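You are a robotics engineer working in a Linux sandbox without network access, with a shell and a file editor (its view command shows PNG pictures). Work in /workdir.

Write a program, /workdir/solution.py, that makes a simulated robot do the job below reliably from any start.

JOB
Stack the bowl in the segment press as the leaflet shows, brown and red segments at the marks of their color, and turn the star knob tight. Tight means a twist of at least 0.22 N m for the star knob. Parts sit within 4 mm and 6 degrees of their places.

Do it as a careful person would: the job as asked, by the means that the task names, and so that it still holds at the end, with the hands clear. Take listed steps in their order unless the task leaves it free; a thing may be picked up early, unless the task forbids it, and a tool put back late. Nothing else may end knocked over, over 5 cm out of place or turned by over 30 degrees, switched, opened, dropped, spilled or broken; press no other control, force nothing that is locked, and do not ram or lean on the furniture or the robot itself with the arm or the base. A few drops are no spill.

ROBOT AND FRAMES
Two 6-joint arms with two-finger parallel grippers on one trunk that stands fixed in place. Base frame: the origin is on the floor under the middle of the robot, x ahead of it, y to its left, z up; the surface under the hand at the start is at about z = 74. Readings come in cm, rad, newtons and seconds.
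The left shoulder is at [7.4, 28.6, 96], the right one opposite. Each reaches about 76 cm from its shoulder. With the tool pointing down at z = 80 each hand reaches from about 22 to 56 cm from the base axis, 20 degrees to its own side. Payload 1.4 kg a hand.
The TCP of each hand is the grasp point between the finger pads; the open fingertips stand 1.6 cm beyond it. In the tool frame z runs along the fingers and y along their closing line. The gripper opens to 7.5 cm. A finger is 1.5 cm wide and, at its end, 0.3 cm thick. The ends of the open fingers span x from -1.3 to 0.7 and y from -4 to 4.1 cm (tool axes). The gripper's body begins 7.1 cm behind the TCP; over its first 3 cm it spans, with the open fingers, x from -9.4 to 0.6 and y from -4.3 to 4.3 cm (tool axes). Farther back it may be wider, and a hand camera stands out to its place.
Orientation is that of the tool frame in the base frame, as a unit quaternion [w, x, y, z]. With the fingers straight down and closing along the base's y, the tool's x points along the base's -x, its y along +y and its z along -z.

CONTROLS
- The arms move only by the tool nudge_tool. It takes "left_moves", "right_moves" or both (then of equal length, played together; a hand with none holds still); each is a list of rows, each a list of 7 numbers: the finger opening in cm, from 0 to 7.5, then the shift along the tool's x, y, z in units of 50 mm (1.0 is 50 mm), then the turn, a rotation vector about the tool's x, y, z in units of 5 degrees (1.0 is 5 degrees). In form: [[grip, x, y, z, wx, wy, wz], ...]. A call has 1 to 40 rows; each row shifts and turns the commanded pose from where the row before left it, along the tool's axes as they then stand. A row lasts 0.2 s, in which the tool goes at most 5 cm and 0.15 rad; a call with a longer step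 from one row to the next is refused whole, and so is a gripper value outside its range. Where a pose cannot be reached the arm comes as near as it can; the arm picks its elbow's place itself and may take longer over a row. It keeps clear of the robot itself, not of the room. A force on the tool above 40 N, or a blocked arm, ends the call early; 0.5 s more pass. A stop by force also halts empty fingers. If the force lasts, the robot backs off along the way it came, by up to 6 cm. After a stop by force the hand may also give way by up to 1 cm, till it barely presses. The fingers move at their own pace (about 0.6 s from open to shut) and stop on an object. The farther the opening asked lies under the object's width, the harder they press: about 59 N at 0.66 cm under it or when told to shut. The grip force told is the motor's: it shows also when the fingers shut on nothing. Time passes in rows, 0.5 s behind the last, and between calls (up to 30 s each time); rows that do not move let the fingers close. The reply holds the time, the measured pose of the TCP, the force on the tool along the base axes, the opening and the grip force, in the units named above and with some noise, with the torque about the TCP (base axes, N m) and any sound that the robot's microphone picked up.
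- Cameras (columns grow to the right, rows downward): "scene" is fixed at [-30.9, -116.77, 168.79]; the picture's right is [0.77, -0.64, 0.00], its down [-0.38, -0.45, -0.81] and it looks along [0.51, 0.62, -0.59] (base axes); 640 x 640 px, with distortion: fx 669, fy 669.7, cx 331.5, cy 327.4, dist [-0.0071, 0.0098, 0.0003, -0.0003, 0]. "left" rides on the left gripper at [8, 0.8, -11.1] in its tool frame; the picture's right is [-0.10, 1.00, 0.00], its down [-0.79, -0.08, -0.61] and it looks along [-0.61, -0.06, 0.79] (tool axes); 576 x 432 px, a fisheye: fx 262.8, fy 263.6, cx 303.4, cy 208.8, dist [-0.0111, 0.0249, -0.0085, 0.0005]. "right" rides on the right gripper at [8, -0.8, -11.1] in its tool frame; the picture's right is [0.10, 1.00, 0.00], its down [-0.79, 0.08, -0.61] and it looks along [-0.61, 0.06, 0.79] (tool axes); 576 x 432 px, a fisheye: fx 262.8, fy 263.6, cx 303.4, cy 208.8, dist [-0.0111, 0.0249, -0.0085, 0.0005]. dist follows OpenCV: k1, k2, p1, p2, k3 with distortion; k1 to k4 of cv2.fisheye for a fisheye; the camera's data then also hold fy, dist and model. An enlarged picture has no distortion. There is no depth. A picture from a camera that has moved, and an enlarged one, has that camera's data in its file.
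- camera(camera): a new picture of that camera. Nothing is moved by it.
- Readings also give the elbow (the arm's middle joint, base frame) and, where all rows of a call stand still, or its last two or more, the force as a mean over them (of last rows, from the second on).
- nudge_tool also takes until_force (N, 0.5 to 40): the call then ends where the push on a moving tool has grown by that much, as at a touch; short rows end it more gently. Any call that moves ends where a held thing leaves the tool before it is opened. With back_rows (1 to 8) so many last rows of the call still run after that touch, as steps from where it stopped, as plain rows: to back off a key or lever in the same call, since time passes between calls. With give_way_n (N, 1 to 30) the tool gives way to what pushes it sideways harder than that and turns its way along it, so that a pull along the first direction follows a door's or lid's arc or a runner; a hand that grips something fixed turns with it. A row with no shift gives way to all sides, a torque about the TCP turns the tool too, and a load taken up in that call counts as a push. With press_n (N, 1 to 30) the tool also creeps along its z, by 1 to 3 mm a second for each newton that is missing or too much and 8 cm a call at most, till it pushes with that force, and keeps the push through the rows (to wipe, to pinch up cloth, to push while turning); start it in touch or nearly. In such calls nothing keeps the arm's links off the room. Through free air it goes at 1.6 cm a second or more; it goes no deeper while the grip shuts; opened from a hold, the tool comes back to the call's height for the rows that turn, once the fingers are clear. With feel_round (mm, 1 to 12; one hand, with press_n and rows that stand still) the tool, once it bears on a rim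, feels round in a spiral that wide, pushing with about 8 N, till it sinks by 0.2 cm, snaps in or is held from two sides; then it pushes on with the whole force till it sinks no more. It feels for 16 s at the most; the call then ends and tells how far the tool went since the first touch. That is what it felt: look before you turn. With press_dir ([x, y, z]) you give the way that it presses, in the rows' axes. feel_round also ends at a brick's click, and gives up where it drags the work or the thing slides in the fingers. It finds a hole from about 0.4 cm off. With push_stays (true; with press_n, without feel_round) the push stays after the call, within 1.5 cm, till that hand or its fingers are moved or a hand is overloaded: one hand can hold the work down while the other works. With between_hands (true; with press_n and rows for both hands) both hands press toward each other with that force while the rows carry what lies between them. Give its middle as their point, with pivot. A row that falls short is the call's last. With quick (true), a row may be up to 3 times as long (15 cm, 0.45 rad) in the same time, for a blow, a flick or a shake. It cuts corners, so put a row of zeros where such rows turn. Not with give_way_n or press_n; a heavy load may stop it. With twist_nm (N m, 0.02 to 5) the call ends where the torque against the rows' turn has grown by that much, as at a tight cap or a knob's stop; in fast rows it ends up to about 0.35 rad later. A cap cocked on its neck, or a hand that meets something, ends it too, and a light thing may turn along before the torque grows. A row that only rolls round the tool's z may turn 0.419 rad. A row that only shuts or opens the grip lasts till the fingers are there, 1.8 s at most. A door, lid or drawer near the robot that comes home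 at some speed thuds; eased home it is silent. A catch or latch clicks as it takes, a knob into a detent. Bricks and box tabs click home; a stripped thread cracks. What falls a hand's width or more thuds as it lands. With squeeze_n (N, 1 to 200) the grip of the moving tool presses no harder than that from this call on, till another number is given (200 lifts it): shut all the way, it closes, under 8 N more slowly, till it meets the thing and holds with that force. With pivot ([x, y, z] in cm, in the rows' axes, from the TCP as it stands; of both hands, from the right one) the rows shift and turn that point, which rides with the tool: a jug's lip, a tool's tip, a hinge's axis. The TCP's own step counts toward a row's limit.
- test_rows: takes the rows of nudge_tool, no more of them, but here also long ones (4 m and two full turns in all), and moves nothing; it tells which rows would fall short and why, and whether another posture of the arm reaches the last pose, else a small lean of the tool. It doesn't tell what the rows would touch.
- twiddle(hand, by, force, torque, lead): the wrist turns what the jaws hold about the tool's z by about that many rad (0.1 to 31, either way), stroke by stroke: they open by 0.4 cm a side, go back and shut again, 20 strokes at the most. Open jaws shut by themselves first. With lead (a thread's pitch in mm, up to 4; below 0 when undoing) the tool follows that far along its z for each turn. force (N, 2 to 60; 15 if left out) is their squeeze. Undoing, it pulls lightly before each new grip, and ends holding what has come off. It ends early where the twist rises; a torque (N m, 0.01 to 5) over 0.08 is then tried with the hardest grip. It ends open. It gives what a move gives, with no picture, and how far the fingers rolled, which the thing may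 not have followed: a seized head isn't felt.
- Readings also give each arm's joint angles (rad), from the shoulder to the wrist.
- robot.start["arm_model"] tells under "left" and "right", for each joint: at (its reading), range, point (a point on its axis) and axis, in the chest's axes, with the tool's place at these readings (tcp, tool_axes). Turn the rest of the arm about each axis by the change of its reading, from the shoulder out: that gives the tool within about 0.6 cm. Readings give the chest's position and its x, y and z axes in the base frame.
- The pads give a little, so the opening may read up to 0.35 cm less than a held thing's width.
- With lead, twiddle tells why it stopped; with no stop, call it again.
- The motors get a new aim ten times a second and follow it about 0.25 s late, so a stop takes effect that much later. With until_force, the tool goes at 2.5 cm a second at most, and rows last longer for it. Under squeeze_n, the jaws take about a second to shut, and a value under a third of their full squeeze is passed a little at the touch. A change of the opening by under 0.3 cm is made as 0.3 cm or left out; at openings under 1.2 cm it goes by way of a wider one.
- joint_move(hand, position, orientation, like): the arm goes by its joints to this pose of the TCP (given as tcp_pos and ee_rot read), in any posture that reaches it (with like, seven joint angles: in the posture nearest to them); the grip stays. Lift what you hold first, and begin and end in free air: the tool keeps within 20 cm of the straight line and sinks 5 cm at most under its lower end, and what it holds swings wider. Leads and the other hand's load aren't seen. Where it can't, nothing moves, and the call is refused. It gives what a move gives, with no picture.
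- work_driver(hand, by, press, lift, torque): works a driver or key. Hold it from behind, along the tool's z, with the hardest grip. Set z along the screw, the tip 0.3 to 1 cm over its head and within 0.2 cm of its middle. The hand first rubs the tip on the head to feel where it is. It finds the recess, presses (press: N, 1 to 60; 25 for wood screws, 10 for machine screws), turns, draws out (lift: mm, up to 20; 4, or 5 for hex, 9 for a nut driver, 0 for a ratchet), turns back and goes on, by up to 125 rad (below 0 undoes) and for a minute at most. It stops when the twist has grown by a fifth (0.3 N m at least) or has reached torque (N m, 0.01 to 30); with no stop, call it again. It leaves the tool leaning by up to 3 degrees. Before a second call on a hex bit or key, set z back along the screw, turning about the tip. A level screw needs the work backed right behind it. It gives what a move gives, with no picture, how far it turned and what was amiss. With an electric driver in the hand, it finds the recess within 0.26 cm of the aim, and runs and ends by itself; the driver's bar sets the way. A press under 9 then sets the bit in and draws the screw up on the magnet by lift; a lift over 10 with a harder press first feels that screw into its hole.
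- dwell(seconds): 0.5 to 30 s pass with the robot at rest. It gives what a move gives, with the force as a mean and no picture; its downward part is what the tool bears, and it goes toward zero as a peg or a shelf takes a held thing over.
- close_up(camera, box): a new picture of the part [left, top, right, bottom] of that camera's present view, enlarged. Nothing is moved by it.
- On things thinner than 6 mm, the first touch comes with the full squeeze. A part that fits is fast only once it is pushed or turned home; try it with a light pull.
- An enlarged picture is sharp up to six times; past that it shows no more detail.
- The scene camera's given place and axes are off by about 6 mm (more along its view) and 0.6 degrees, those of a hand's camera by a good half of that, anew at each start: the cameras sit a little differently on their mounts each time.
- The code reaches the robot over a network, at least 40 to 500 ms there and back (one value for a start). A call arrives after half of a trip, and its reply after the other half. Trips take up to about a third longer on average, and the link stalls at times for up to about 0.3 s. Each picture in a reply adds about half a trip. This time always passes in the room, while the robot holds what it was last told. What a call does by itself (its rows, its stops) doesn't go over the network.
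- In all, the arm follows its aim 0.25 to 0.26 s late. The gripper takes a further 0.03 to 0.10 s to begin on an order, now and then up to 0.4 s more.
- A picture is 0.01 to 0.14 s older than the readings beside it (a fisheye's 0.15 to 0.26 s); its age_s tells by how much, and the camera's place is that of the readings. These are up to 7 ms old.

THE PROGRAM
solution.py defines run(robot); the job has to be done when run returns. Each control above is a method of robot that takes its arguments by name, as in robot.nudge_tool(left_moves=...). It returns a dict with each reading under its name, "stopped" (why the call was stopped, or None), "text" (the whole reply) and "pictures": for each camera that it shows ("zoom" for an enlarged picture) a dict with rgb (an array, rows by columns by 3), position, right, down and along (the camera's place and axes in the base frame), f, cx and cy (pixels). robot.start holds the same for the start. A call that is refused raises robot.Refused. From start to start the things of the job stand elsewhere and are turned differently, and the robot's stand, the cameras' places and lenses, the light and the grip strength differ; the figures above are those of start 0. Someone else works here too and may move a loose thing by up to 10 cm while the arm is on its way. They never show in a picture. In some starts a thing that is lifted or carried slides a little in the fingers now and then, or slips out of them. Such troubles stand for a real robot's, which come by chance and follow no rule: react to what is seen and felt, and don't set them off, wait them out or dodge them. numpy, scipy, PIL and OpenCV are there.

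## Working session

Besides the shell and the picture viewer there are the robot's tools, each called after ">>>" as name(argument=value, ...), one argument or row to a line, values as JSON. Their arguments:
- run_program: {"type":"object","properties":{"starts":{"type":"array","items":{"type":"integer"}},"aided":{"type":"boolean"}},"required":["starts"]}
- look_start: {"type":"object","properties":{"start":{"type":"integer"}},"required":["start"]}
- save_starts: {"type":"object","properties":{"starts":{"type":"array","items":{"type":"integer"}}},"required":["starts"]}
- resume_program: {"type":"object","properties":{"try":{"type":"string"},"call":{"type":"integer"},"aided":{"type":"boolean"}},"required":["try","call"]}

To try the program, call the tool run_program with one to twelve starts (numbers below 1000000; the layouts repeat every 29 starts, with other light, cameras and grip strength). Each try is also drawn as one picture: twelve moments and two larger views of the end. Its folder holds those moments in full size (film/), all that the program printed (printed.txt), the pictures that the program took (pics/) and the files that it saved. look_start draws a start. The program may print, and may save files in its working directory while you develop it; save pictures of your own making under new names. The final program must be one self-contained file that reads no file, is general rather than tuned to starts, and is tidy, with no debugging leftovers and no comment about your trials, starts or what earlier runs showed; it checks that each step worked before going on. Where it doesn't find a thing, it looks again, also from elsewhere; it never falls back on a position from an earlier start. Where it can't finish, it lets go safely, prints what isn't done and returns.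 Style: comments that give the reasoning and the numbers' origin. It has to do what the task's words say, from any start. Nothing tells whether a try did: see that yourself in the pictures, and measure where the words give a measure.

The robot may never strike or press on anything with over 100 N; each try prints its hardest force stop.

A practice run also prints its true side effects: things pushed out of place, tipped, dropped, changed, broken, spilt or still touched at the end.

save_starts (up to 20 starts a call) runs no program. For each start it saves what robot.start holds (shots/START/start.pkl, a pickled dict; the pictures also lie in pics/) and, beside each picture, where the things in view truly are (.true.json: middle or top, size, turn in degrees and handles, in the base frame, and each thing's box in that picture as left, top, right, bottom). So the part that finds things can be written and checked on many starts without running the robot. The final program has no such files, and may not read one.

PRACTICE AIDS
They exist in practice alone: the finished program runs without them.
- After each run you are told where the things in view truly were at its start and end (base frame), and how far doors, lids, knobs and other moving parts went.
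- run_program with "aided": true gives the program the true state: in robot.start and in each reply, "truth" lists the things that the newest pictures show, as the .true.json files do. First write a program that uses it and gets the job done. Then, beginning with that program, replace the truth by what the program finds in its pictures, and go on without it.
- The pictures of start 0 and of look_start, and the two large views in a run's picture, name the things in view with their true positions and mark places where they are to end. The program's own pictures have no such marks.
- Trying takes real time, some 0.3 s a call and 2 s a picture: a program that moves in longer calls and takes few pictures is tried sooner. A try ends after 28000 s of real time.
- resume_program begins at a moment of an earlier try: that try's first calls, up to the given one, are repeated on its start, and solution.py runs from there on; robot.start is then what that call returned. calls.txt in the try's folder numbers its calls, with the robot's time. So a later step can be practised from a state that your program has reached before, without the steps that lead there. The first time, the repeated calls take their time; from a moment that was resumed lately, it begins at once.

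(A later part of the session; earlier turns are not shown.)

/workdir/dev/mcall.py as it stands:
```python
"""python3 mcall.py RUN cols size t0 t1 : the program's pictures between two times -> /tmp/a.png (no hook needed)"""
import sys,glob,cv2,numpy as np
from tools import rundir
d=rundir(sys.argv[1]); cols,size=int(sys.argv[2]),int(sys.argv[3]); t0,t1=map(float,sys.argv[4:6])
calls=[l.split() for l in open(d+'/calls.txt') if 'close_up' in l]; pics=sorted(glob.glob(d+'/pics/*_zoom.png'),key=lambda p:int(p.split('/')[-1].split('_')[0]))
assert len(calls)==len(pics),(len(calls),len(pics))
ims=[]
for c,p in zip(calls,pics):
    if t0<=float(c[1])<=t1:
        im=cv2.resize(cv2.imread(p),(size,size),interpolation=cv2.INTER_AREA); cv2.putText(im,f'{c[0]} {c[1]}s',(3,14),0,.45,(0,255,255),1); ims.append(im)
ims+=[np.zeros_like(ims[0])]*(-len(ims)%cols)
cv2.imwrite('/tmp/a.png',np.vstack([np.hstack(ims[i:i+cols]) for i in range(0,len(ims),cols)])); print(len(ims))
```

View /tmp/a.png

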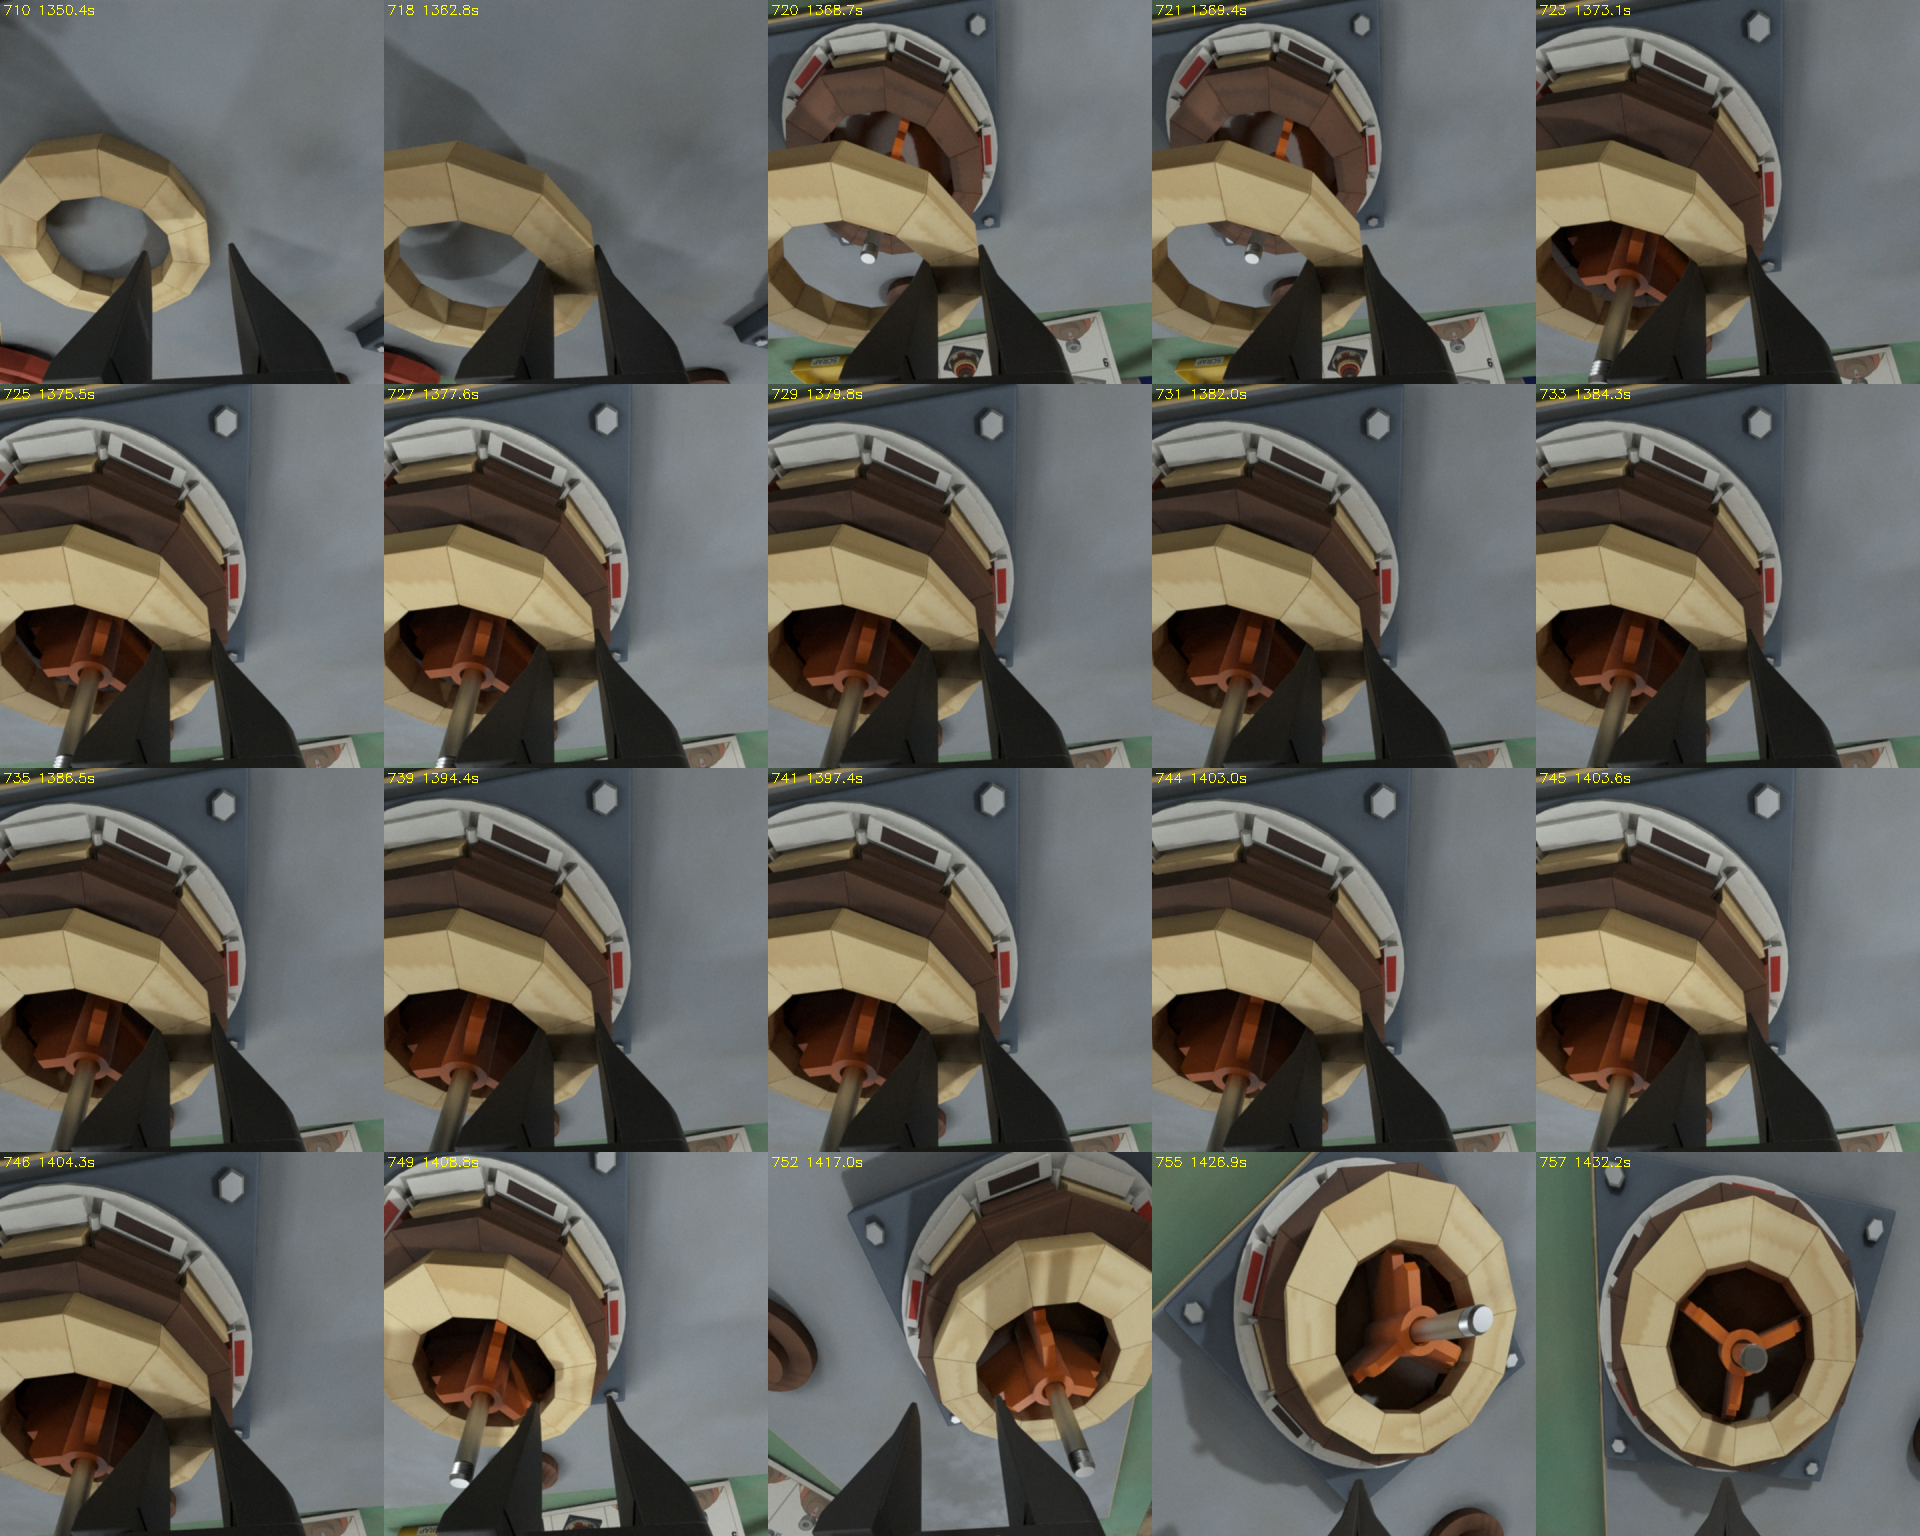

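```bash
cd /workdir/dev; python3 mcall.py 38_326 2 800 1404 1409; cat src/50_arm*
```

```text
2
# ---------------------------------------------------------------------------------------------
# One arm: where it truly is, how it is moved, and its camera.
# ---------------------------------------------------------------------------------------------
class Arm:
    """Joint angles come in three sorts: aim is commanded, read is told, joints is what they truly are.

    errors, which the Gauge finds, holds six joint offsets, a shift of the whole arm, and for each joint the
    share of its lag (aim less read) by which its link lags further, unseen by the motor.
    """

    def __init__(self, robot, side):
        self.robot, self.side = robot, side
        self.chain = Chain(robot.start, side)
        self.errors, self.learnt = np.zeros(15), np.zeros((2, 6))
        self.note(robot.start)
        self.aim, self.grip, self.anchored, self.interrupted = self.read.copy(), 7.5, False, None
        self.other, self.load = None, None  # the other arm, and the plan by which this one holds a part
        self.lens = robot.start["pictures"][side]
        self.mount = inverse(self.read_pose) @ camera_pose(self.lens)
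        self.foot = self.chain.points[0]
        self.grey = np.full(3, 140.0)  # the board's colour as this camera sees it, once that is measured

    def note(self, reply):
        w, x, y, z = reply[self.side + "_ee_rot"]
        self.read_pose = pose(Rotation.from_quat([x, y, z, w]).as_matrix(), reply[self.side + "_tcp_pos"])
        # The TCP's pose is told more finely than the joint angles are, except with the arm stretched out.
        coarse, fine = np.array(reply[self.side + "_joint angles"])[JOINTS], self.chain.backward(self.read_pose)
        self.read = fine if np.abs(np.nan_to_num(fine) - coarse).max() < 0.004 else coarse
        self.opening, self.reply = reply[self.side + "_opening"], reply
        self.squeeze = reply[self.side + "_gripper_force"]  # dev
        self.force = np.array(reply.get(self.side + "_mean force", reply[self.side + "_force"]))  # dev

    def joints_at(self, read, aim):
        return read + self.errors[:6] - self.errors[9:] * (aim - read)

    @property
    def joints(self):
        return self.joints_at(self.read, self.aim)

    def tool_at(self, q):
        return shift(self.errors[6:9]) @ self.chain.forward(q)

    def joints_for(self, tools):
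        return self.chain.backward(shift(-self.errors[6:9]) @ tools)

    def leeway(self, q):
        return self.chain.leeway(q - self.errors[:6])

    def nearest(self, tool, q, leeway=0.08):
        """Joint angles near q that bring the TCP to a pose's place, leaning the tool where it has to."""
        offsets = self.errors[:6]
        low, high = self.chain.low + offsets + leeway, self.chain.high + offsets - leeway
        return self.chain.nearest(shift(-self.errors[6:9]) @ tool, q, low, high)

    @property
    def tool(self):
        return self.tool_at(self.joints)

    def camera_at(self, read, aim):
        return self.tool_at(self.joints_at(read, aim)) @ self.mount

    @property
    def camera(self):
        return self.tool @ self.mount

    def anchor(self):
        """Make the commanded pose known: joint_move sets it outright, while rows only add to it."""
        T = self.chain.forward(self.aim)
        x, y, z, w = Rotation.from_matrix(T[:3, :3]).as_quat().tolist()
        with contextlib.suppress(self.robot.Refused):  # then it is tried again before the next move
            self.note(self.robot.joint_move(hand=self.side, position=T[:3, 3].tolist(), orientation=[w, x, y, z],
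                                            like=np.insert(self.aim, 2, 0).tolist()))
            self.anchored = True

    def rows(self, aims, pace):
        """Rows through a chain of aims, at pace times the longest step allowed, easing in and out."""
        aims = np.array([self.aim] + list(aims))
        lengths = [0.0]
        for a, b in zip(aims, aims[1:]):
            steps = np.array([self.chain.jacobian(a + t * (b - a)) @ (b - a) for t in (0, 0.33, 0.67, 1)])
            lengths.append(lengths[-1] + max(np.linalg.norm(steps[:, :3], axis=1).max() / 5,
                                             np.linalg.norm(steps[:, 3:], axis=1).max() / 0.15, 1e-6))
        whole = lengths[-1] / (0.93 * pace)
        weights = np.r_[0.5, np.ones(int(np.ceil(whole - 1.2))), 0.5, 0.2] if whole > 2 else np.ones(int(whole) + 1)
        rows, T = [], self.chain.forward(self.aim)
        for s in np.cumsum(weights) / weights.sum() * lengths[-1]:
            aim = np.array([np.interp(s, lengths, column) for column in aims.T])
            step = inverse(T) @ self.chain.forward(aim)
            rows.append((aim, np.r_[step[:3, 3] / 5, turn_vector(step[:3, :3]) / (5 * DEG)].tolist()))
            T = self.chain.forward(aim)
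        return rows

    def play(self, rows, **options):
        """Send rows in calls of 40 at the most. Returns why the arm was stopped, if it was."""
        if not self.anchored:
            self.anchor()
        for first in range(0, len(rows), 40):
            batch = rows[first:first + 40]
            moves = [[float(self.grip)] + row for _, row in batch]
            self.note(self.robot.nudge_tool(**{self.side + "_moves": moves}, **options))
            self.aim = batch[-1][0]
            astray = np.abs(self.aim - self.read).max() > 0.17  # friction and a load leave half of that at most
            short = astray or "out of reach" in self.reply["text"]
            self.interrupted = self.reply["stopped"] or ("fell short" if short else None)
            if self.interrupted:  # a stop resets the commanded poses of both arms
                self.aim, self.anchored, self.other.anchored = self.read.copy(), False, False
                self.anchor()
                return self.interrupted
        return None

    def lag(self, q, way):
        """The lag that friction leaves after moving that way; the shoulder's grows with the arm's reach."""
        points = self.chain.joint_points(q)
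        friction = np.array([7.5, max(0.8 * norm((points[5] - points[1])[:2]) - 4, 6), 18, 19, 16, 14])
        return (friction * way + [0, -4, -2.5, 0, 0, 0]) / 1000 + np.where(way > 0, *self.learnt)

    def aim_for(self, q, ways):
        return q - self.errors[:6] + (1 + self.errors[9:]) * self.lag(q, ways)

    def follow(self, path, pace=0.7, still=2, free=True, **options):
        """Go through a list of true joint angles, leading each joint by its lag.

        After a move through free air, what the lags turned out to be is kept for the next small one.
        """
        aims, last, ways = [], self.joints, np.zeros(6)
        aim = np.clip(self.aim, self.aim_for(last, -np.ones(6)), self.aim_for(last, np.ones(6)))
        for q in path:
            moving = np.abs(q - last) > 0.0008
            ways = np.where(moving, np.sign(q - last), ways)
            aim = np.where(moving, self.aim_for(q, ways), aim)
            aims.append(np.clip(aim, self.chain.low + 0.003, self.chain.high - 0.003))
            last = np.where(moving, q, last)
        far = np.abs(last - self.joints).max() > 0.25
        stopped = self.play(self.rows(aims, pace) + [(aims[-1], [0.0] * 6)] * still, **options)
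        if free and not stopped:
            surprise = self.aim - self.read - self.lag(last, ways)
            self.learnt += 0.7 * surprise * [ways > 0, ways < 0]
            self.learnt = np.clip(self.learnt * (0.4 if far else 1), -0.012, 0.012)
        return stopped

    def trace(self, tools, pace, **options):
        """Move the tool through a list of poses, leaning it where one cannot be reached."""
        path = [self.joints]
        for T in tools:
            q = self.joints_for(T)
            path.append(q if self.leeway(q) > 0.01 else self.nearest(T, path[-1], 0.04))
        return self.follow(path[1:], pace, **options)

    def glide(self, goal, pace=0.35, **options):
        """Move the tool along a straight line."""
        step = gap(self.tool, goal)
        shares = np.linspace(0, 1, int(norm(step[:3]) / 2.5) + 2)[1:]
        return self.trace([nudged(self.tool, share * step) for share in shares], pace, **options)

    def correct(self, goal, weights=(1, 1, 0.4, 4, 4, 4), point=None, pace=0.3, free=True):
        """One small move toward a pose, judged at a point that rides with the tool. Each joint that moves
        misses by some mrad, the more so if it turns back, so few are moved. Returns whether any was."""
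        q, lever = self.joints, np.eye(6)
        if point is not None:
            lever[:3, 3:] = np.cross(point - self.tool[:3, 3], np.eye(3))
        lever *= np.array(weights)[:, None]
        miss, J = lever @ gap(self.tool, goal), lever @ self.chain.jacobian(q)
        options = []
        for chosen in np.ndindex((2,) * 6):
            step = np.linalg.lstsq(J * chosen, miss, rcond=1e-6)[0]
            turning = np.sign(step) != np.sign(self.aim - self.read)
            scatter = np.linalg.norm(J, axis=0) * chosen * np.where(turning, 0.0025, 0.0012)
            if not any(chosen) or self.leeway(q + step) > 0.01:
                options.append((norm(miss - J @ step) ** 2 + norm(scatter) ** 2, chosen, step))
        _, chosen, step = min(options, key=lambda option: option[0])
        if any(chosen):
            self.follow([q + step], pace, free=free)
        return any(chosen)

    def settle(self, goal, within, tries=3):
        for _ in range(tries):
            miss = gap(self.tool, goal)
            if norm(miss * [1, 1, 1, 4, 4, 4]) < within or not self.correct(goal, (1, 1, 1, 4, 4, 4)):
                break

    def set_grip(self, opening, **options):
        self.grip = opening
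        return self.play([(self.aim, [0.0] * 6)], **options)

    def window(self, low, high):
        """An enlarged picture between two corners, given as slopes off the camera's axis."""
        f, centre, size = self.lens["f"], np.array([self.lens["cx"], self.lens["cy"]]), self.lens["rgb"].shape[1::-1]
        # The enlargement spans the box's corners after undistorting, so the box is found by iteration.
        # The lens is close enough to an ideal fisheye for that.
        box = np.arctan([low, high])
        for _ in range(12):
            corners = np.array([[x, y] for x in box[:, 0] for y in box[:, 1]])
            angles = np.maximum(np.linalg.norm(corners, axis=1, keepdims=True), 1e-6)
            slopes = corners * np.tan(np.minimum(angles, 1.4)) / angles
            box = box + 0.7 * (np.arctan([low, high]) - np.arctan([slopes.min(0), slopes.max(0)]))
            box = np.clip(box, -centre / f, (size - centre) / f)
        reply = self.robot.close_up(camera=self.side, box=(centre + f * box).ravel().tolist())
        picture = reply["pictures"]["zoom"]
        view = View(picture["rgb"], picture["f"], [picture["cx"], picture["cy"]], self.camera, self.grey)
        view.blind = cv2.dilate(view.silhouette(hand(self.opening, self.side), self.tool, 9), np.ones((7, 7)))
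        view.arm, view.readings = self, (self.read, self.aim)
        return view

    def look_round(self):
        """A wide picture of what lies under and round the fingers."""
        return self.window([-0.68, -1.0], [0.68, 0.36])

    def look(self, points, least=0.2):
        """An enlarged picture of some points."""
        local = carry(inverse(self.camera), points)
        slopes = np.clip(local[:, :2] / np.maximum(local[:, 2:], 1), [-1.5, -1.05], [1.5, 0.4])
        middle, half = (slopes.min(0) + slopes.max(0)) / 2, max(np.ptp(slopes, axis=0).max(), least) / 2
        return self.window(middle - half, middle + half)

    def look_at(self, point, radius):
        return self.look([point + polar(radius, angle) for angle in POCKETS])

    def find_mount(self):
        """Find how the camera sits on the hand from the outline of the fingers, which must be empty."""
        view = self.window([-0.55, -0.55], [0.55, 0.55])
        view.pose, view.blind = self.mount, np.zeros_like(view.blind)
        shape, spread = finger_outline(self.opening), [0.5, 0.3, 0.5, 0.005, 0.005, 0.005]
        fit = max((fit_edges(view, shape, T, spread, 20, prior=np.eye(4))
                   for T in slide_onto_edges(view, shape, np.eye(4), 0.7)), key=lambda fit: fit.match)
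        if fit.match > 0.7:
            self.mount = inverse(fit.pose) @ self.mount
        return fit.match > 0.7


class Gauge:
    """A Kalman filter over the errors of both arms and the press's x, y and yaw, fed with views of the press."""

    def __init__(self, arms):
        # Offsets that add up to the stated 2 to 6 degrees; the first joint has by far the most play.
        mean = [0, 0, -0.015, -0.015, 0, 0, -0.6, 0, 0.3, 0.33, 0.04, 0.03, 0.08, 0.08, 0.1]
        spread = [0.015, 0.01, 0.015, 0.04, 0.035, 0.045, 1.2, 0.4, 0.3, 0.1, 0.03, 0.03, 0.06, 0.06, 0.06]
        self.arms, self.state = arms, np.r_[mean, mean, 0, 0, 0]
        self.covariance = np.diag(np.square(np.r_[spread, spread, 1, 1, 1]))
        for number, arm in enumerate(arms):
            arm.errors = self.state[15 * number:15 * number + 15]

    @property
    def press(self):
        return pose(turn(Z * self.state[32]), [self.state[30], self.state[31], BOARD])

    def forget_press(self, T):
        self.state[30:] = T[0, 3], T[1, 3], yaw_of(T)
        self.covariance[30:], self.covariance[:, 30:] = 0, 0
        self.covariance[30:, 30:] = np.diag([25, 25, 0.1])

    def pin(self):
        """Declare the press's pose exact. Pictures tell only how the arms stand to it, so all three could
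        otherwise drift away together from the map of the board."""
        self.take(np.eye(33)[30:], 1e-8 * np.eye(3), np.zeros(3), 1)

    def slopes(self, arm, point):
        """How a pose that the arm's camera sees at a point moves with the state, and how far it strays besides."""
        lever, H, first = np.eye(6), np.zeros((6, 33)), 15 * self.arms.index(arm)
        lever[:3, 3:] = np.cross(point - arm.tool[:3, 3], np.eye(3))
        J = lever @ arm.chain.jacobian(arm.joints)
        H[:, first:first + 15] = np.c_[J, np.eye(6)[:, :3], -J * (arm.aim - arm.read)]
        # What this model of an arm leaves unexplained is about 0.8 mm and 0.2 degrees at the tool.
        return H, lever @ np.diag([0.08 ** 2] * 3 + [0.0035 ** 2] * 3) @ lever.T

    def take(self, H, noise, miss, gate):
        """One step of the filter, unless the measurement is too unlikely. Returns whether it was taken."""
        weight = np.linalg.inv(H @ self.covariance @ H.T + noise)
        likely = miss @ weight @ miss < gate
        if likely:
            gain = self.covariance @ H.T @ weight
            self.state += gain @ miss
            self.covariance -= gain @ H @ self.covariance
        return likely

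    def update(self, arm, view, fit):
        """Take in a fit of the press to a view that the arm has just taken; both move to the new camera pose."""
        seen = inverse(view.pose) @ fit.pose
        T = arm.camera @ seen
        H, noise = self.slopes(arm, T[:3, 3])
        H[[0, 1, 5], [30, 31, 32]] = -1
        noise += np.linalg.inv(fit.information + 1e-3 * np.eye(6))
        if not self.take(H, noise, gap(T, self.press), 60):  # it may have been moved
            self.forget_press(T)
            self.take(H, noise, gap(T, self.press), 100)
        view.pose, fit.pose = arm.camera, arm.camera @ seen

    def level(self, arm, view, fit, height):
        """Take in that a part seen from close by has its middle at a known height. Its size tells that to 1.5 mm."""
        seen = inverse(view.pose) @ fit.pose
        T = arm.camera @ seen
        H, noise = self.slopes(arm, T[:3, 3])
        self.take(H[2:3], noise[2:3, 2:3] + 0.15 ** 2, np.array([height - T[2, 3]]), 16)
        view.pose, fit.pose = arm.camera, arm.camera @ seen
```

View /tmp/a.png

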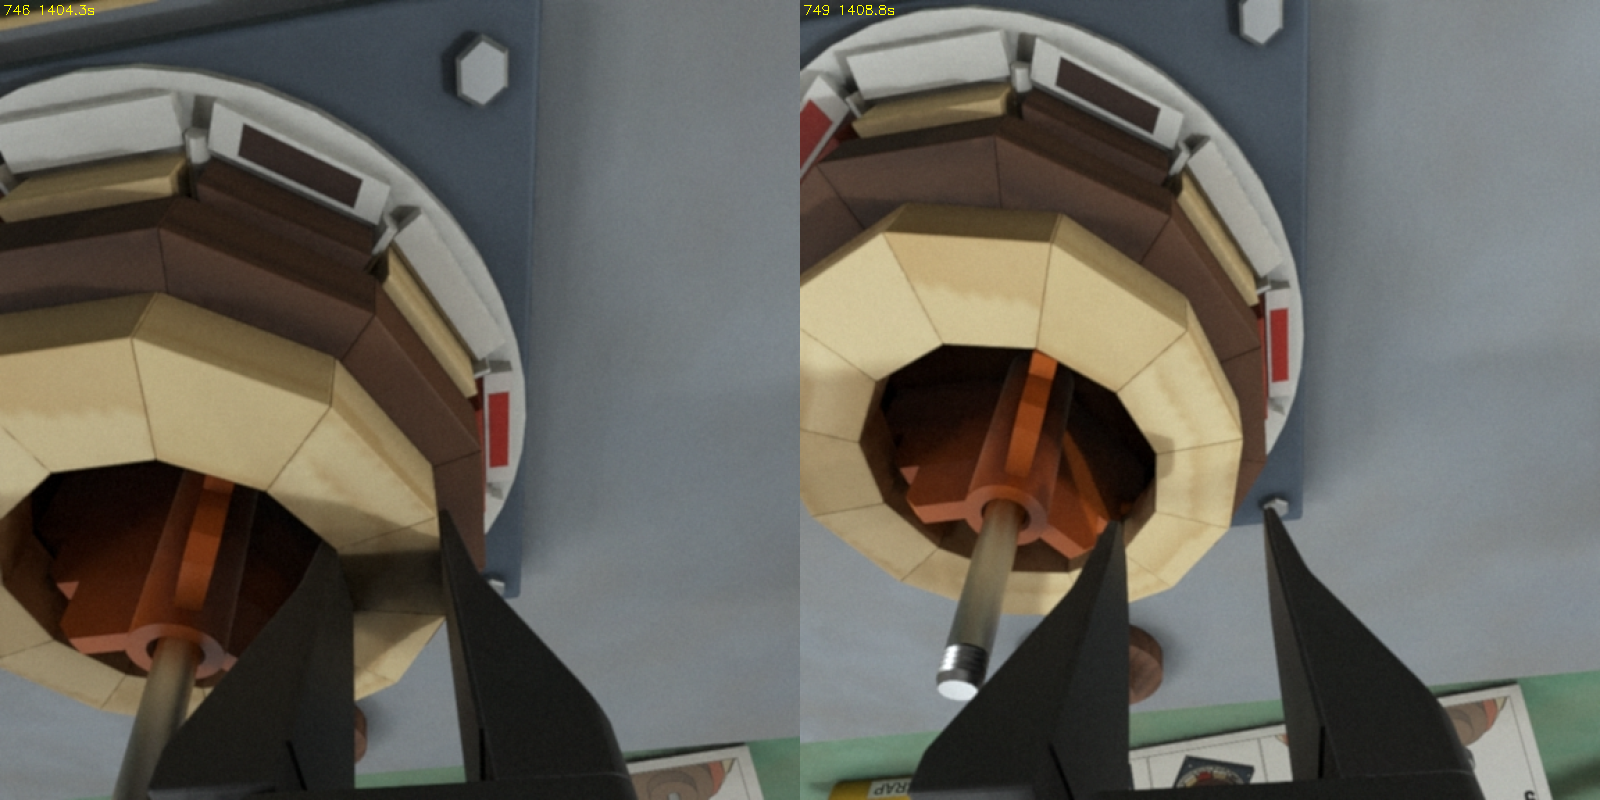

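```bash
cd /workdir/dev; cat src/55_room* src/60_plan*
```

```text
# ---------------------------------------------------------------------------------------------
# What stands where, and ways through it.
# ---------------------------------------------------------------------------------------------
FIXED = np.eye(4)
HOVER = 4.5  # from this much higher, the hand's camera sees a part past the fingertips
TABLE_TOP = Solids([box(-20, 130, -130, 130, TABLE - 10, TABLE)])
# The shelf that carries the arms, the mast behind it, and the two turrets.
TRUNK = Solids([box(-8, 16.4, -44, 44, 78, 85.8), box(-10, 1, -6, 6, 85, 180),
                *(prism_corners(regular(6.5, 8), 85, 101) + [6, y, 0] for y in (-30, 30))])
# Until the table has been seen, the hands keep above the press's rod and before the leaflet.
UNSEEN = Solids([box(16, 130, -130, 130, TABLE, 92.5), box(60, 130, -130, 130, 92, 102)])
# Behind the board stand a tray and the leaflet, which leans back by 22 degrees.
BEHIND = Solids([[[x, y, z] for y in (-60, 60) for x, z in ((-0.3, 2.5), (8.5, 26), (40, 26), (40, 2.5))]])


class Thing:
    """A part and where it was last seen. One that sits in the press has a seat, its pose on the press."""

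    def __init__(self, kind, T):
        self.kind, self.pose, self.seat = kind, T, None
        self.lost, self.hunted, self.failures = T is None, False, 0
        self.spurned = []  # the tool's poses in attempts to pick it up from where it lies

    @property
    def body(self):
        return self.kind.solids, self.pose


def raised(arm, q, height):
    T = arm.tool_at(q)
    return q if T[2, 3] > height else arm.nearest(shift(Z * (height - T[2, 3])) @ T, q)


def over(arm, start, goal, free):
    """The lowest way that goes up, across and down, if there is one."""
    if free(start, goal):
        return [goal]
    for height in (85, 88, 92, 96, 100, 105):
        up, down = raised(arm, start, height), raised(arm, goal, height)
        for way in ([up, goal], [down, goal], [up, down, goal]):
            if all(free(a, b) for a, b in zip([start] + way, way)):
                return way
    return None


def around(arm, start, goal, free):
    """A way found by growing a tree of short legs from each end until the two see each other."""
    random, trees = np.random.default_rng(0), [[[start]], [[goal]]]
    for attempt in range(240):
        tree, opposite = trees[attempt % 2], trees[1 - attempt % 2]
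        way = tree[random.integers(len(tree))]
        q = way[-1] + random.normal(size=6) * [0.2, 0.15, 0.2, 0.3, 0.2, 0.5] * random.uniform(0.3, 1.5)
        q = raised(arm, q, arm.tool_at(way[-1])[2, 3])
        if arm.leeway(q) > 0.04 and free(way[-1], q):
            tree.append(way + [q])
            nearest = min(opposite, key=lambda other_way: norm(other_way[-1] - q))
            if free(q, nearest[-1]):
                first, second = (nearest, tree[-1]) if attempt % 2 else (tree[-1], nearest)
                return first[1:] + second[::-1]
    return None


class Room:
    def __init__(self, arms):
        self.arms, self.things, self.press, self.ground = arms, [], None, None

    def move_press(self, T):
        self.press = T
        for thing in self.things:
            if thing.seat is not None:
                thing.pose = T @ thing.seat

    def stack(self):
        """The press and the parts that are fixed in it, as one shape."""
        return PRESS.joined([(t.kind.shape, t.seat) for t in self.things if t.seat is not None and t.kind is not KNOB])

    def bodies(self, but=None):
        for arm in self.arms:
            if arm.load:
                arm.load.thing.pose = arm.tool @ inverse(arm.load.grip)
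        return [(PRESS.solids, self.press)] + [t.body for t in self.things if t is not but and not t.lost]

    def lift(self, thing):
        """How far a part is raised before it is carried off; one that may be round the rod has to clear it."""
        over_rod = BOARD + ROD_TOP + 1.2 - thing.pose[2, 3] + thing.kind.drop(thing.pose)
        return max(HOVER, over_rod) if norm((thing.pose - self.press)[:2, 3]) < 0.7 * thing.kind.radius else HOVER

    def obstacles(self, but=None):
        if self.ground is None:
            return [(TRUNK, FIXED), (UNSEEN, FIXED)]
        ground = self.ground
        # A part that lies behind the board shows that there is room for it.
        back = 0 if but is None else carry(inverse(ground.pose), but.pose[:3, 3])[0] + 3
        behind = ground.pose @ shift(X * max(ground.half[0], back))
        return [(ground.solids, ground.pose), *self.bodies(but), (TABLE_TOP, FIXED), (TRUNK, FIXED), (BEHIND, behind)]

    def clearance(self, arm, q, opening, obstacles, most, held=None, enough=-np.inf, guard=0.6):
        """The least distance of the arm, and of what it holds, from the obstacles; it stops under enough."""
        tool, balls, gripper = arm.tool_at(q), arm.chain.balls(q) + arm.errors[6:9], hand(opening, arm.side)
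        movers = [(gripper, tool)] + ([(held.thing.kind.solids, tool @ inverse(held.grip))] if held else [])
        for solids, T in obstacles:
            if solids.radius > 9:
                most = min(most, solids.distance(carry(inverse(T), balls)).min() - 4.5)
            for mover in movers:
                most = apart((solids, T), mover, most)
            if most < enough:
                return most
        # The robot keeps the commanded pose 0.6 cm from its body, and that pose leads the read one by the joints' lag.
        return min(most, apart((TRUNK, FIXED), (gripper, arm.chain.forward(q - arm.errors[:6])), most + 2) - guard)

    def route(self, arm, goal):
        """A list of joint angles that ends with the goal, or None, and whether there is room to go fast.

        The arm cuts corners by about 1 cm, and things are known to 1 cm. So it keeps 2.2 cm away where it can,
        and gains distance as it leaves a tight place; along the press's rod it cannot.
        """
        held, start = arm.load, arm.joints
        opening = arm.opening if held else max(arm.opening, arm.grip)
        obstacles = self.obstacles(held and held.thing) + [(hand(arm.other.opening, arm.other.side), arm.other.tool)]
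        ends = [(arm.tool_at(q)[:3, 3], self.clearance(arm, q, opening, obstacles, 2.2, held)) for q in (start, goal)]

        def free(a, b, margin, gain, loss):
            count = int(np.abs(b - a) @ [50, 50, 45, 25, 20, 13] / 2.5) + 2
            for t in sorted(np.linspace(0, 1, count), key=lambda t: (7.7 * t + 0.15) % 1):
                q = a + t * (b - a)
                place = arm.tool_at(q)[:3, 3]
                need = min(margin, *(least * (1 - loss) - 0.15 + gain * norm(place - end) for end, least in ends))
                if self.clearance(arm, q, opening, obstacles, margin, held, need) < need:
                    return False
            return True

        roomy, narrow, tight = (functools.partial(free, margin=margin, gain=gain, loss=loss)
                                for margin, gain, loss in ((2.2, 0.2, 0), (2.2, 0.05, 0.25), (1.0, 0.02, 0.6)))
        for finder, test in ((over, roomy), (over, narrow), (around, roomy), (around, narrow), (over, tight),
                             (around, tight)):
            way = finder(arm, start, goal, test)
            if way:
                return way, test is roomy
        return None, False

    def free_spots(self, thing, count=14):
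        """Places on the board, spread out, at which a part can be put down."""
        ground, radius = self.ground, thing.kind.radius
        spots = carry(ground.pose, [[x, y, 0] for x in np.arange(-18, 18, 1.5) for y in np.arange(-42, 42, 1.5)])
        room = np.minimum(PRESS.solids.distance(carry(inverse(self.press), spots + Z)), 2 - ground.outside(spots))
        for solids, T in self.bodies(thing)[1:]:
            room = np.minimum(room, np.linalg.norm((spots - T[:3, 3])[:, :2], axis=1) - 0.9 * solids.radius)
        room -= radius
        reach = np.sort([np.linalg.norm((spots - arm.foot)[:, :2], axis=1) for arm in self.arms], 0)
        # Roomy places that both arms reach come first.
        merit = np.minimum(room, 4.5) - 0.1 * np.maximum(reach[1] - 45, 0) - 0.2 * np.maximum(reach[0] - 42, 0)
        merit[(room < 1.2) | (ground.outside(spots) > -0.6 * radius - 1.5)] = -np.inf
        chosen = []
        while len(chosen) < count and merit.max() > -np.inf:
            chosen.append(spots[merit.argmax()])
            merit[np.linalg.norm(spots - chosen[-1], axis=1) < 6] = -np.inf
        return chosen
# ---------------------------------------------------------------------------------------------
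# Planning grips. A part may have to be put down on its way, to be turned over or to change hands.
# ---------------------------------------------------------------------------------------------
ANGLES = 72  # directions from which the fingers come, round the closing line
CARRY_COST = 10


class Seat:
    """A place in the press. A part arrives at the height arrival over it, and is last aimed at the height gate."""

    def __init__(self, kind, bottom, radius=0.0, angle=0.0, rim=ROD_TOP):
        self.kind, self.thing = kind, None
        self.spurned = []  # the tool's poses in attempts that failed
        self.pose = spin(Z * angle) @ shift([radius, 0, bottom + kind.half])
        self.gate = rim - bottom + 0.35
        self.play = 0.15 if kind in RINGS else 0.05
        self.arrival = HOVER if radius else ROD_TOP - bottom + 1.6


@functools.lru_cache(maxsize=None)
def grips_of(kind, pinch):
    """The tool's poses in the part's frame by way round and angle, and whether only the pads touch it there."""
    point, closing = np.array(pinch.point), np.array(pinch.closing)
    first = unit(np.cross(closing, np.cross(-Z if abs(closing[2]) < 0.9 else X, closing)))
    grips, fair = np.zeros((2, ANGLES, 4, 4)), np.zeros((2, ANGLES), bool)
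    for side, angle in np.ndindex(2, ANGLES):
        y, z = closing * (1 - 2 * side), turn(closing * angle * 2 * np.pi / ANGLES) @ first
        grips[side, angle] = grip = pose(np.array([np.cross(y, z), y, z]).T, point + (pinch.depth - TIP) * z)
        fair[side, angle] = all(apart((hand(pinch.width + wider, "left"), grip), (kind.solids, FIXED), 1) > 0.05
                                for wider in (0.3, 1.8))
    return grips, fair


def skewed(pinch):
    """Pinches that meet the faces 13 degrees askew. They hold well enough to bring a part to a better place."""
    closing = np.array(pinch.closing)
    across = np.cross(closing, Z if abs(closing[2]) < 0.9 else X)
    return [pinch._replace(closing=tuple(turn(13 * DEG * axis) @ closing), width=pinch.width + 0.4, cost=pinch.cost + 6)
            for axis in (across, -across, np.cross(across, closing), np.cross(closing, across))]


def approach(kind, T, tool):
    """The shift from a grip to where the fingers are clear of the part: upward, but along the pads."""
    way = unit(Z - tool[2, 1] * tool[:3, 1])
    top = (carry(T, kind.shape.corners) @ way).max()
    return way * max(HOVER, top - carry(tool, Z * TIP) @ way + 2.0)


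def posture_costs(arms, tools, lift, floor):
    """What speaks against each tool pose, for each arm: lean, and joints near their ends there or a lift higher."""
    costs = np.full((len(arms), *tools.shape[:-2]), np.inf, np.float32)
    extremes = np.array([[-0.47, 0, TIP], [0.62, 0, TIP], [-9.4, 0, -5.5], [9.8, 0, -11], [8.2, 0, -9.3]])
    lowest = (tools[..., 2, :3] @ extremes.T).min(-1) + tools[..., 2, 3]
    fair = (tools[..., 2, 2] < -np.cos(63 * DEG)) & (lowest > floor + 0.1)
    low = tools[fair]
    lean = np.arccos(np.minimum(-low[:, 2, 2], 1))
    for arm, cost in zip(arms, costs):
        if len(low) and np.linalg.norm(low[:, :2, 3] - arm.foot[:2], axis=1).min() < 74:
            leeway = arm.leeway(arm.joints_for(np.array([low, shift(Z * lift) @ low]))).min(0)
            strain = 2.5 * (lean / (30 * DEG)) ** 2 + 4 * np.maximum(1 - leeway / 0.25, 0)
            cost[fair] = np.where(leeway > 0.06, strain, np.inf)
    return costs


def hook_for(room, arm, ring):
    """A tool pose with the shut fingertips in a ring's hole, the deeper the better, and a free pull toward the arm.

    Where the hole is too far off to be entered with play, the fingers bear on the near wall and drag it by friction.
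    A ring that leans on the board's edge comes level as it is drawn up, so the pull then sinks.
    """
    kind, centre, ground, obstacles = ring.kind, ring.pose[:3, 3], room.ground, room.obstacles(ring)
    outward, axis = np.arctan2(*(centre - arm.foot)[1::-1]), ring.pose[:3, 2] / ring.pose[2, 2]
    rim = centre[2] + kind.half + axis @ polar(0.7 * kind.radius, outward)  # the top of the near wall
    # A ring whose near wall lies lower than the board's top can only slide along the board.
    beside = min(ground.outside(centre), kind.radius) - 1 if rim - kind.half < BOARD + 0.3 else -np.inf

    def is_free(pull):
        return beside < ground.outside(centre + pull) < 10 and all(
            apart((kind.solids, shift(share * pull) @ ring.pose), body, 1) > 0.5
            for share in (0.3, 0.65, 1) for body in room.bodies(ring))

    def is_clear(tool, way, bodies, need):
        joints = arm.joints_for(np.array([shift(share * way) @ tool for share in np.linspace(0, 1, 5)]))
        return arm.leeway(joints).min() > 0.05 and all(room.clearance(arm, q, 0, bodies, need) >= need for q in joints)

    pulls = list(filter(is_free, (-polar(9, outward + swing * DEG) for swing in (0, 20, -20, 40, -40, 60, -60))))
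    for (depth, play), lean, roll, beyond, pull in itertools.product(
            ((1.3, 0.3), (1.0, 0.3), (0.7, 0.3), (0.7, -0.15), (0.7, -2)), range(30, 61, 3), (90, -90, 45, -45, 0),
            np.arange(-4, 2.1, 0.5), pulls):
        R = turn(Z * outward) @ turn(-Y * lean * DEG) @ turn(Z * roll * DEG) @ DOWN
        tool = pose(R, centre * [1, 1, 0] - beyond * unit(pull) + Z * (rim - depth) - R @ (TIP * Z))
        way = pull + Z * min(ground.level(centre + pull) + 0.9 + depth - rim, 0)
        if is_clear(tool, Z * HOVER, [ring.body], play) and is_clear(tool, Z * HOVER, obstacles, 0.3) and \
                is_clear(tool, way, obstacles, 0.3):
            return tool, way
    return None, None


class Plan:
    """The first carry on the cheapest way of a thing to one of some seats; its cost is infinite if there is none.

    Places are where it lies, the seats, and rests on free spots. Postures are costed for all of them at once; the
    slower test for collisions is made only along the way that seems best, until a way passes.
    effort 0 allows one carry only, 1 detours, 2 also skewed pinches and less room round the fingers, and 3 the
    pinches that give a poor hold.
    held is the plan by which the thing has been picked up already; with aside, it has to be put down first.
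    """

    def __init__(self, room, thing, seats, effort, held=None, aside=False):
        self.room, self.thing, self.seats, self.effort, kind = room, thing, seats, effort, thing.kind
        self.obstacles, self.first = room.obstacles(thing), 1 + len(seats)
        self.pinches = [pinch for pinch in kind.pinches if pinch.cost < 10 or effort == 3]
        self.pinches += [other for pinch in self.pinches for other in skewed(pinch) if effort > 1 and pinch.cost < 6]
        if held:
            self.pinches.append(held.pinch._replace(point=tuple(carry(held.grip, Z * (TIP - held.pinch.depth))),
                                                    closing=tuple(held.grip[:3, 1])))
        grips, fair = map(np.array, zip(*(grips_of(kind, pinch) for pinch in self.pinches)))
        self.grips = kind.symmetries @ grips[:, :, :, None]
        stands = [shift(spot) @ T for spot in room.free_spots(thing, 13 if effort == 1 else 8)
                  for T in orientations(kind, False, kind.stands)[::1 + (kind.folds == 1)]] if effort else []
        self.places = np.array([thing.pose] + [room.press @ seat.pose for seat in seats] + stands)
        lifts = [room.lift(thing)] + [seat.arrival for seat in seats] + [HOVER] * len(stands)
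        costs = np.stack([posture_costs(room.arms, T @ self.grips, lift, BOARD if number else TABLE)
                          for number, (T, lift) in enumerate(zip(self.places, lifts))], 1)
        if kind in (SPIDER, DISC, WASHER):  # a leaning hand cocks them on the rod, and its camera misses the press
            costs[:, 1:self.first] *= 4
        fair[-1] |= bool(held)
        costs += np.where(fair, np.array([pinch.cost / 2 for pinch in self.pinches])[:, None, None], np.inf)[..., None]
        for end in (thing.pose, room.press):  # short carries are better
            lengths = np.linalg.norm((self.places - end)[self.first:, :2, 3], axis=1)
            costs[:, self.first:].T[...] += 0.02 * lengths[:, None]
        unfit = [pinch.cost >= 6 for pinch in self.pinches]  # for going into the press
        costs[:, 1:self.first, unfit[:-1] + [aside] if held else unfit] = np.inf
        for place, spurned in enumerate([thing.spurned] + [seat.spurned for seat in seats]):
            tools = self.places[place] @ self.grips
            for T in spurned:
                alike = tools[..., :3, 1] @ T[:3, 1]
                costs[:, place, ((alike if place else np.abs(alike)) > 0.9) & (tools[..., :3, 2] @ T[:3, 2] > 0.9)] += 5
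        if kind is KNOB:  # it is turned in the grip in which it arrives
            costs[:, 1:self.first, self.grips[..., 2, 2] > -0.995] = np.inf
        passed = set()
        if held:
            angle = int((grips[-1, 0, :, :3, 2] @ held.grip[:3, 2]).argmax())
            station = room.arms.index(held.arm), 0, len(self.pinches) - 1, 0, angle, 0
            costs[:, 0], costs[:, 1:self.first, -1, :, np.arange(ANGLES) != angle] = np.inf, np.inf
            costs[station] = 0
            passed.add(station)
        self.cost = np.inf
        self.choose(costs, passed)

    def choose(self, costs, passed):
        least = costs.min(-1)
        for _ in range(150):
            cost, stations = self.cheapest(least)
            stations = [(*station, int(costs[station].argmin())) for station in stations]
            doubtful = [station for station in stations if station not in passed]
            for arm, place, pinch, side, angle, symmetry in doubtful:
                # Neighbours of a grip that fails are likely to be tried next, so they are tested right away.
                for step in sorted(range(-4, 5), key=abs):
                    station = arm, place, pinch, side, (angle + step) % ANGLES, symmetry
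                    if station not in passed and costs[station] < np.inf:
                        if self.fits(station):
                            passed.add(station)
                            break
                        costs[station] = np.inf
                        least[station[:-1]] = costs[station[:-1]].min()
            if all(station in passed for station in stations):
                break
        if stations and all(station in passed for station in stations):
            pick, put = stations[:2]
            self.stations = stations  # dev
            self.cost, self.arm, self.pinch = cost, self.room.arms[pick[0]], self.pinches[pick[2]]
            self.grip, self.seat = self.grips[pick[2:]], self.seat_at(put[1])
            self.tool = self.places[put[1]] @ self.grips[put[2:]]  # where the part is to be let go
            self.target = self.tool @ inverse(self.grip)

    def cheapest(self, least):
        """The least total cost, and the stations on that way: (arm, place, pinch, way round, angle)."""
        first, slack = self.first, self.thing.kind.slack * ANGLES // 360
        tilts = np.arange(-slack, slack + 1)
        puts = least.copy()
        for tilt in tilts:
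            np.minimum(puts[:, first:], np.roll(least[:, first:], -tilt, -1) + 0.4 * abs(int(tilt)), puts[:, first:])
        to_go = np.full(len(self.places), np.inf, np.float32)
        for _ in range(4 if len(self.places) > first else 1):
            to_go[0], to_go[1:first] = np.inf, 0
            onward = puts + to_go[:, None, None, None]
            totals = least + onward.min(1, keepdims=True)
            to_go = CARRY_COST + totals.min((0, 2, 3, 4))
        place, stations = 0, []
        while to_go[0] < np.inf and not 0 < place < first:
            arm, pinch, side, angle = map(int, np.unravel_index(totals[:, place].argmin(), totals[:, place].shape))
            stations.append((arm, place, pinch, side, angle))
            place = int(onward[arm, :, pinch, side, angle].argmin())
            if place >= first:
                angles = (angle + tilts) % ANGLES
                angle = int(angles[(least[arm, place, pinch, side, angles] + 0.4 * np.abs(tilts)).argmin()])
            stations.append((arm, place, pinch, side, angle))
        return float(to_go[0]), stations

    def seat_at(self, place):
        return self.seats[place - 1] if 0 < place < self.first else None

    def fits(self, station):
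        arm, place, pinch = station[:3]
        return self.is_clear(self.room.arms[arm], self.places[place], self.grips[station[2:]],
                             self.pinches[pinch].width, self.seat_at(place))

    def spare(self, seat=None):
        """How much wider than the part the fingers open, and how far they keep from other things."""
        return (0.7, 0.08) if seat or self.effort > 1 else (1.8, 0.27)

    def is_clear(self, arm, T, grip, width, seat=None):
        """Whether the open hand can come to a grip of the part at T, and leave it."""
        tool, (wider, margin) = T @ grip, self.spare(seat)
        away = Z * seat.arrival if seat else approach(self.thing.kind, T, tool)
        guard = 1.6 if seat and self.effort < 2 else 0.6  # feeling for a seat takes room
        for share in np.linspace(0, 1, int(norm(away) / 2) + 1):
            q, need = arm.joints_for(shift(share * away) @ tool), margin + 0.02 * share * norm(away)
            if arm.leeway(q) < 0.04 or \
                    self.room.clearance(arm, q, width + wider, self.obstacles, 1, None, need, guard) < need:
                return False
        return True
```

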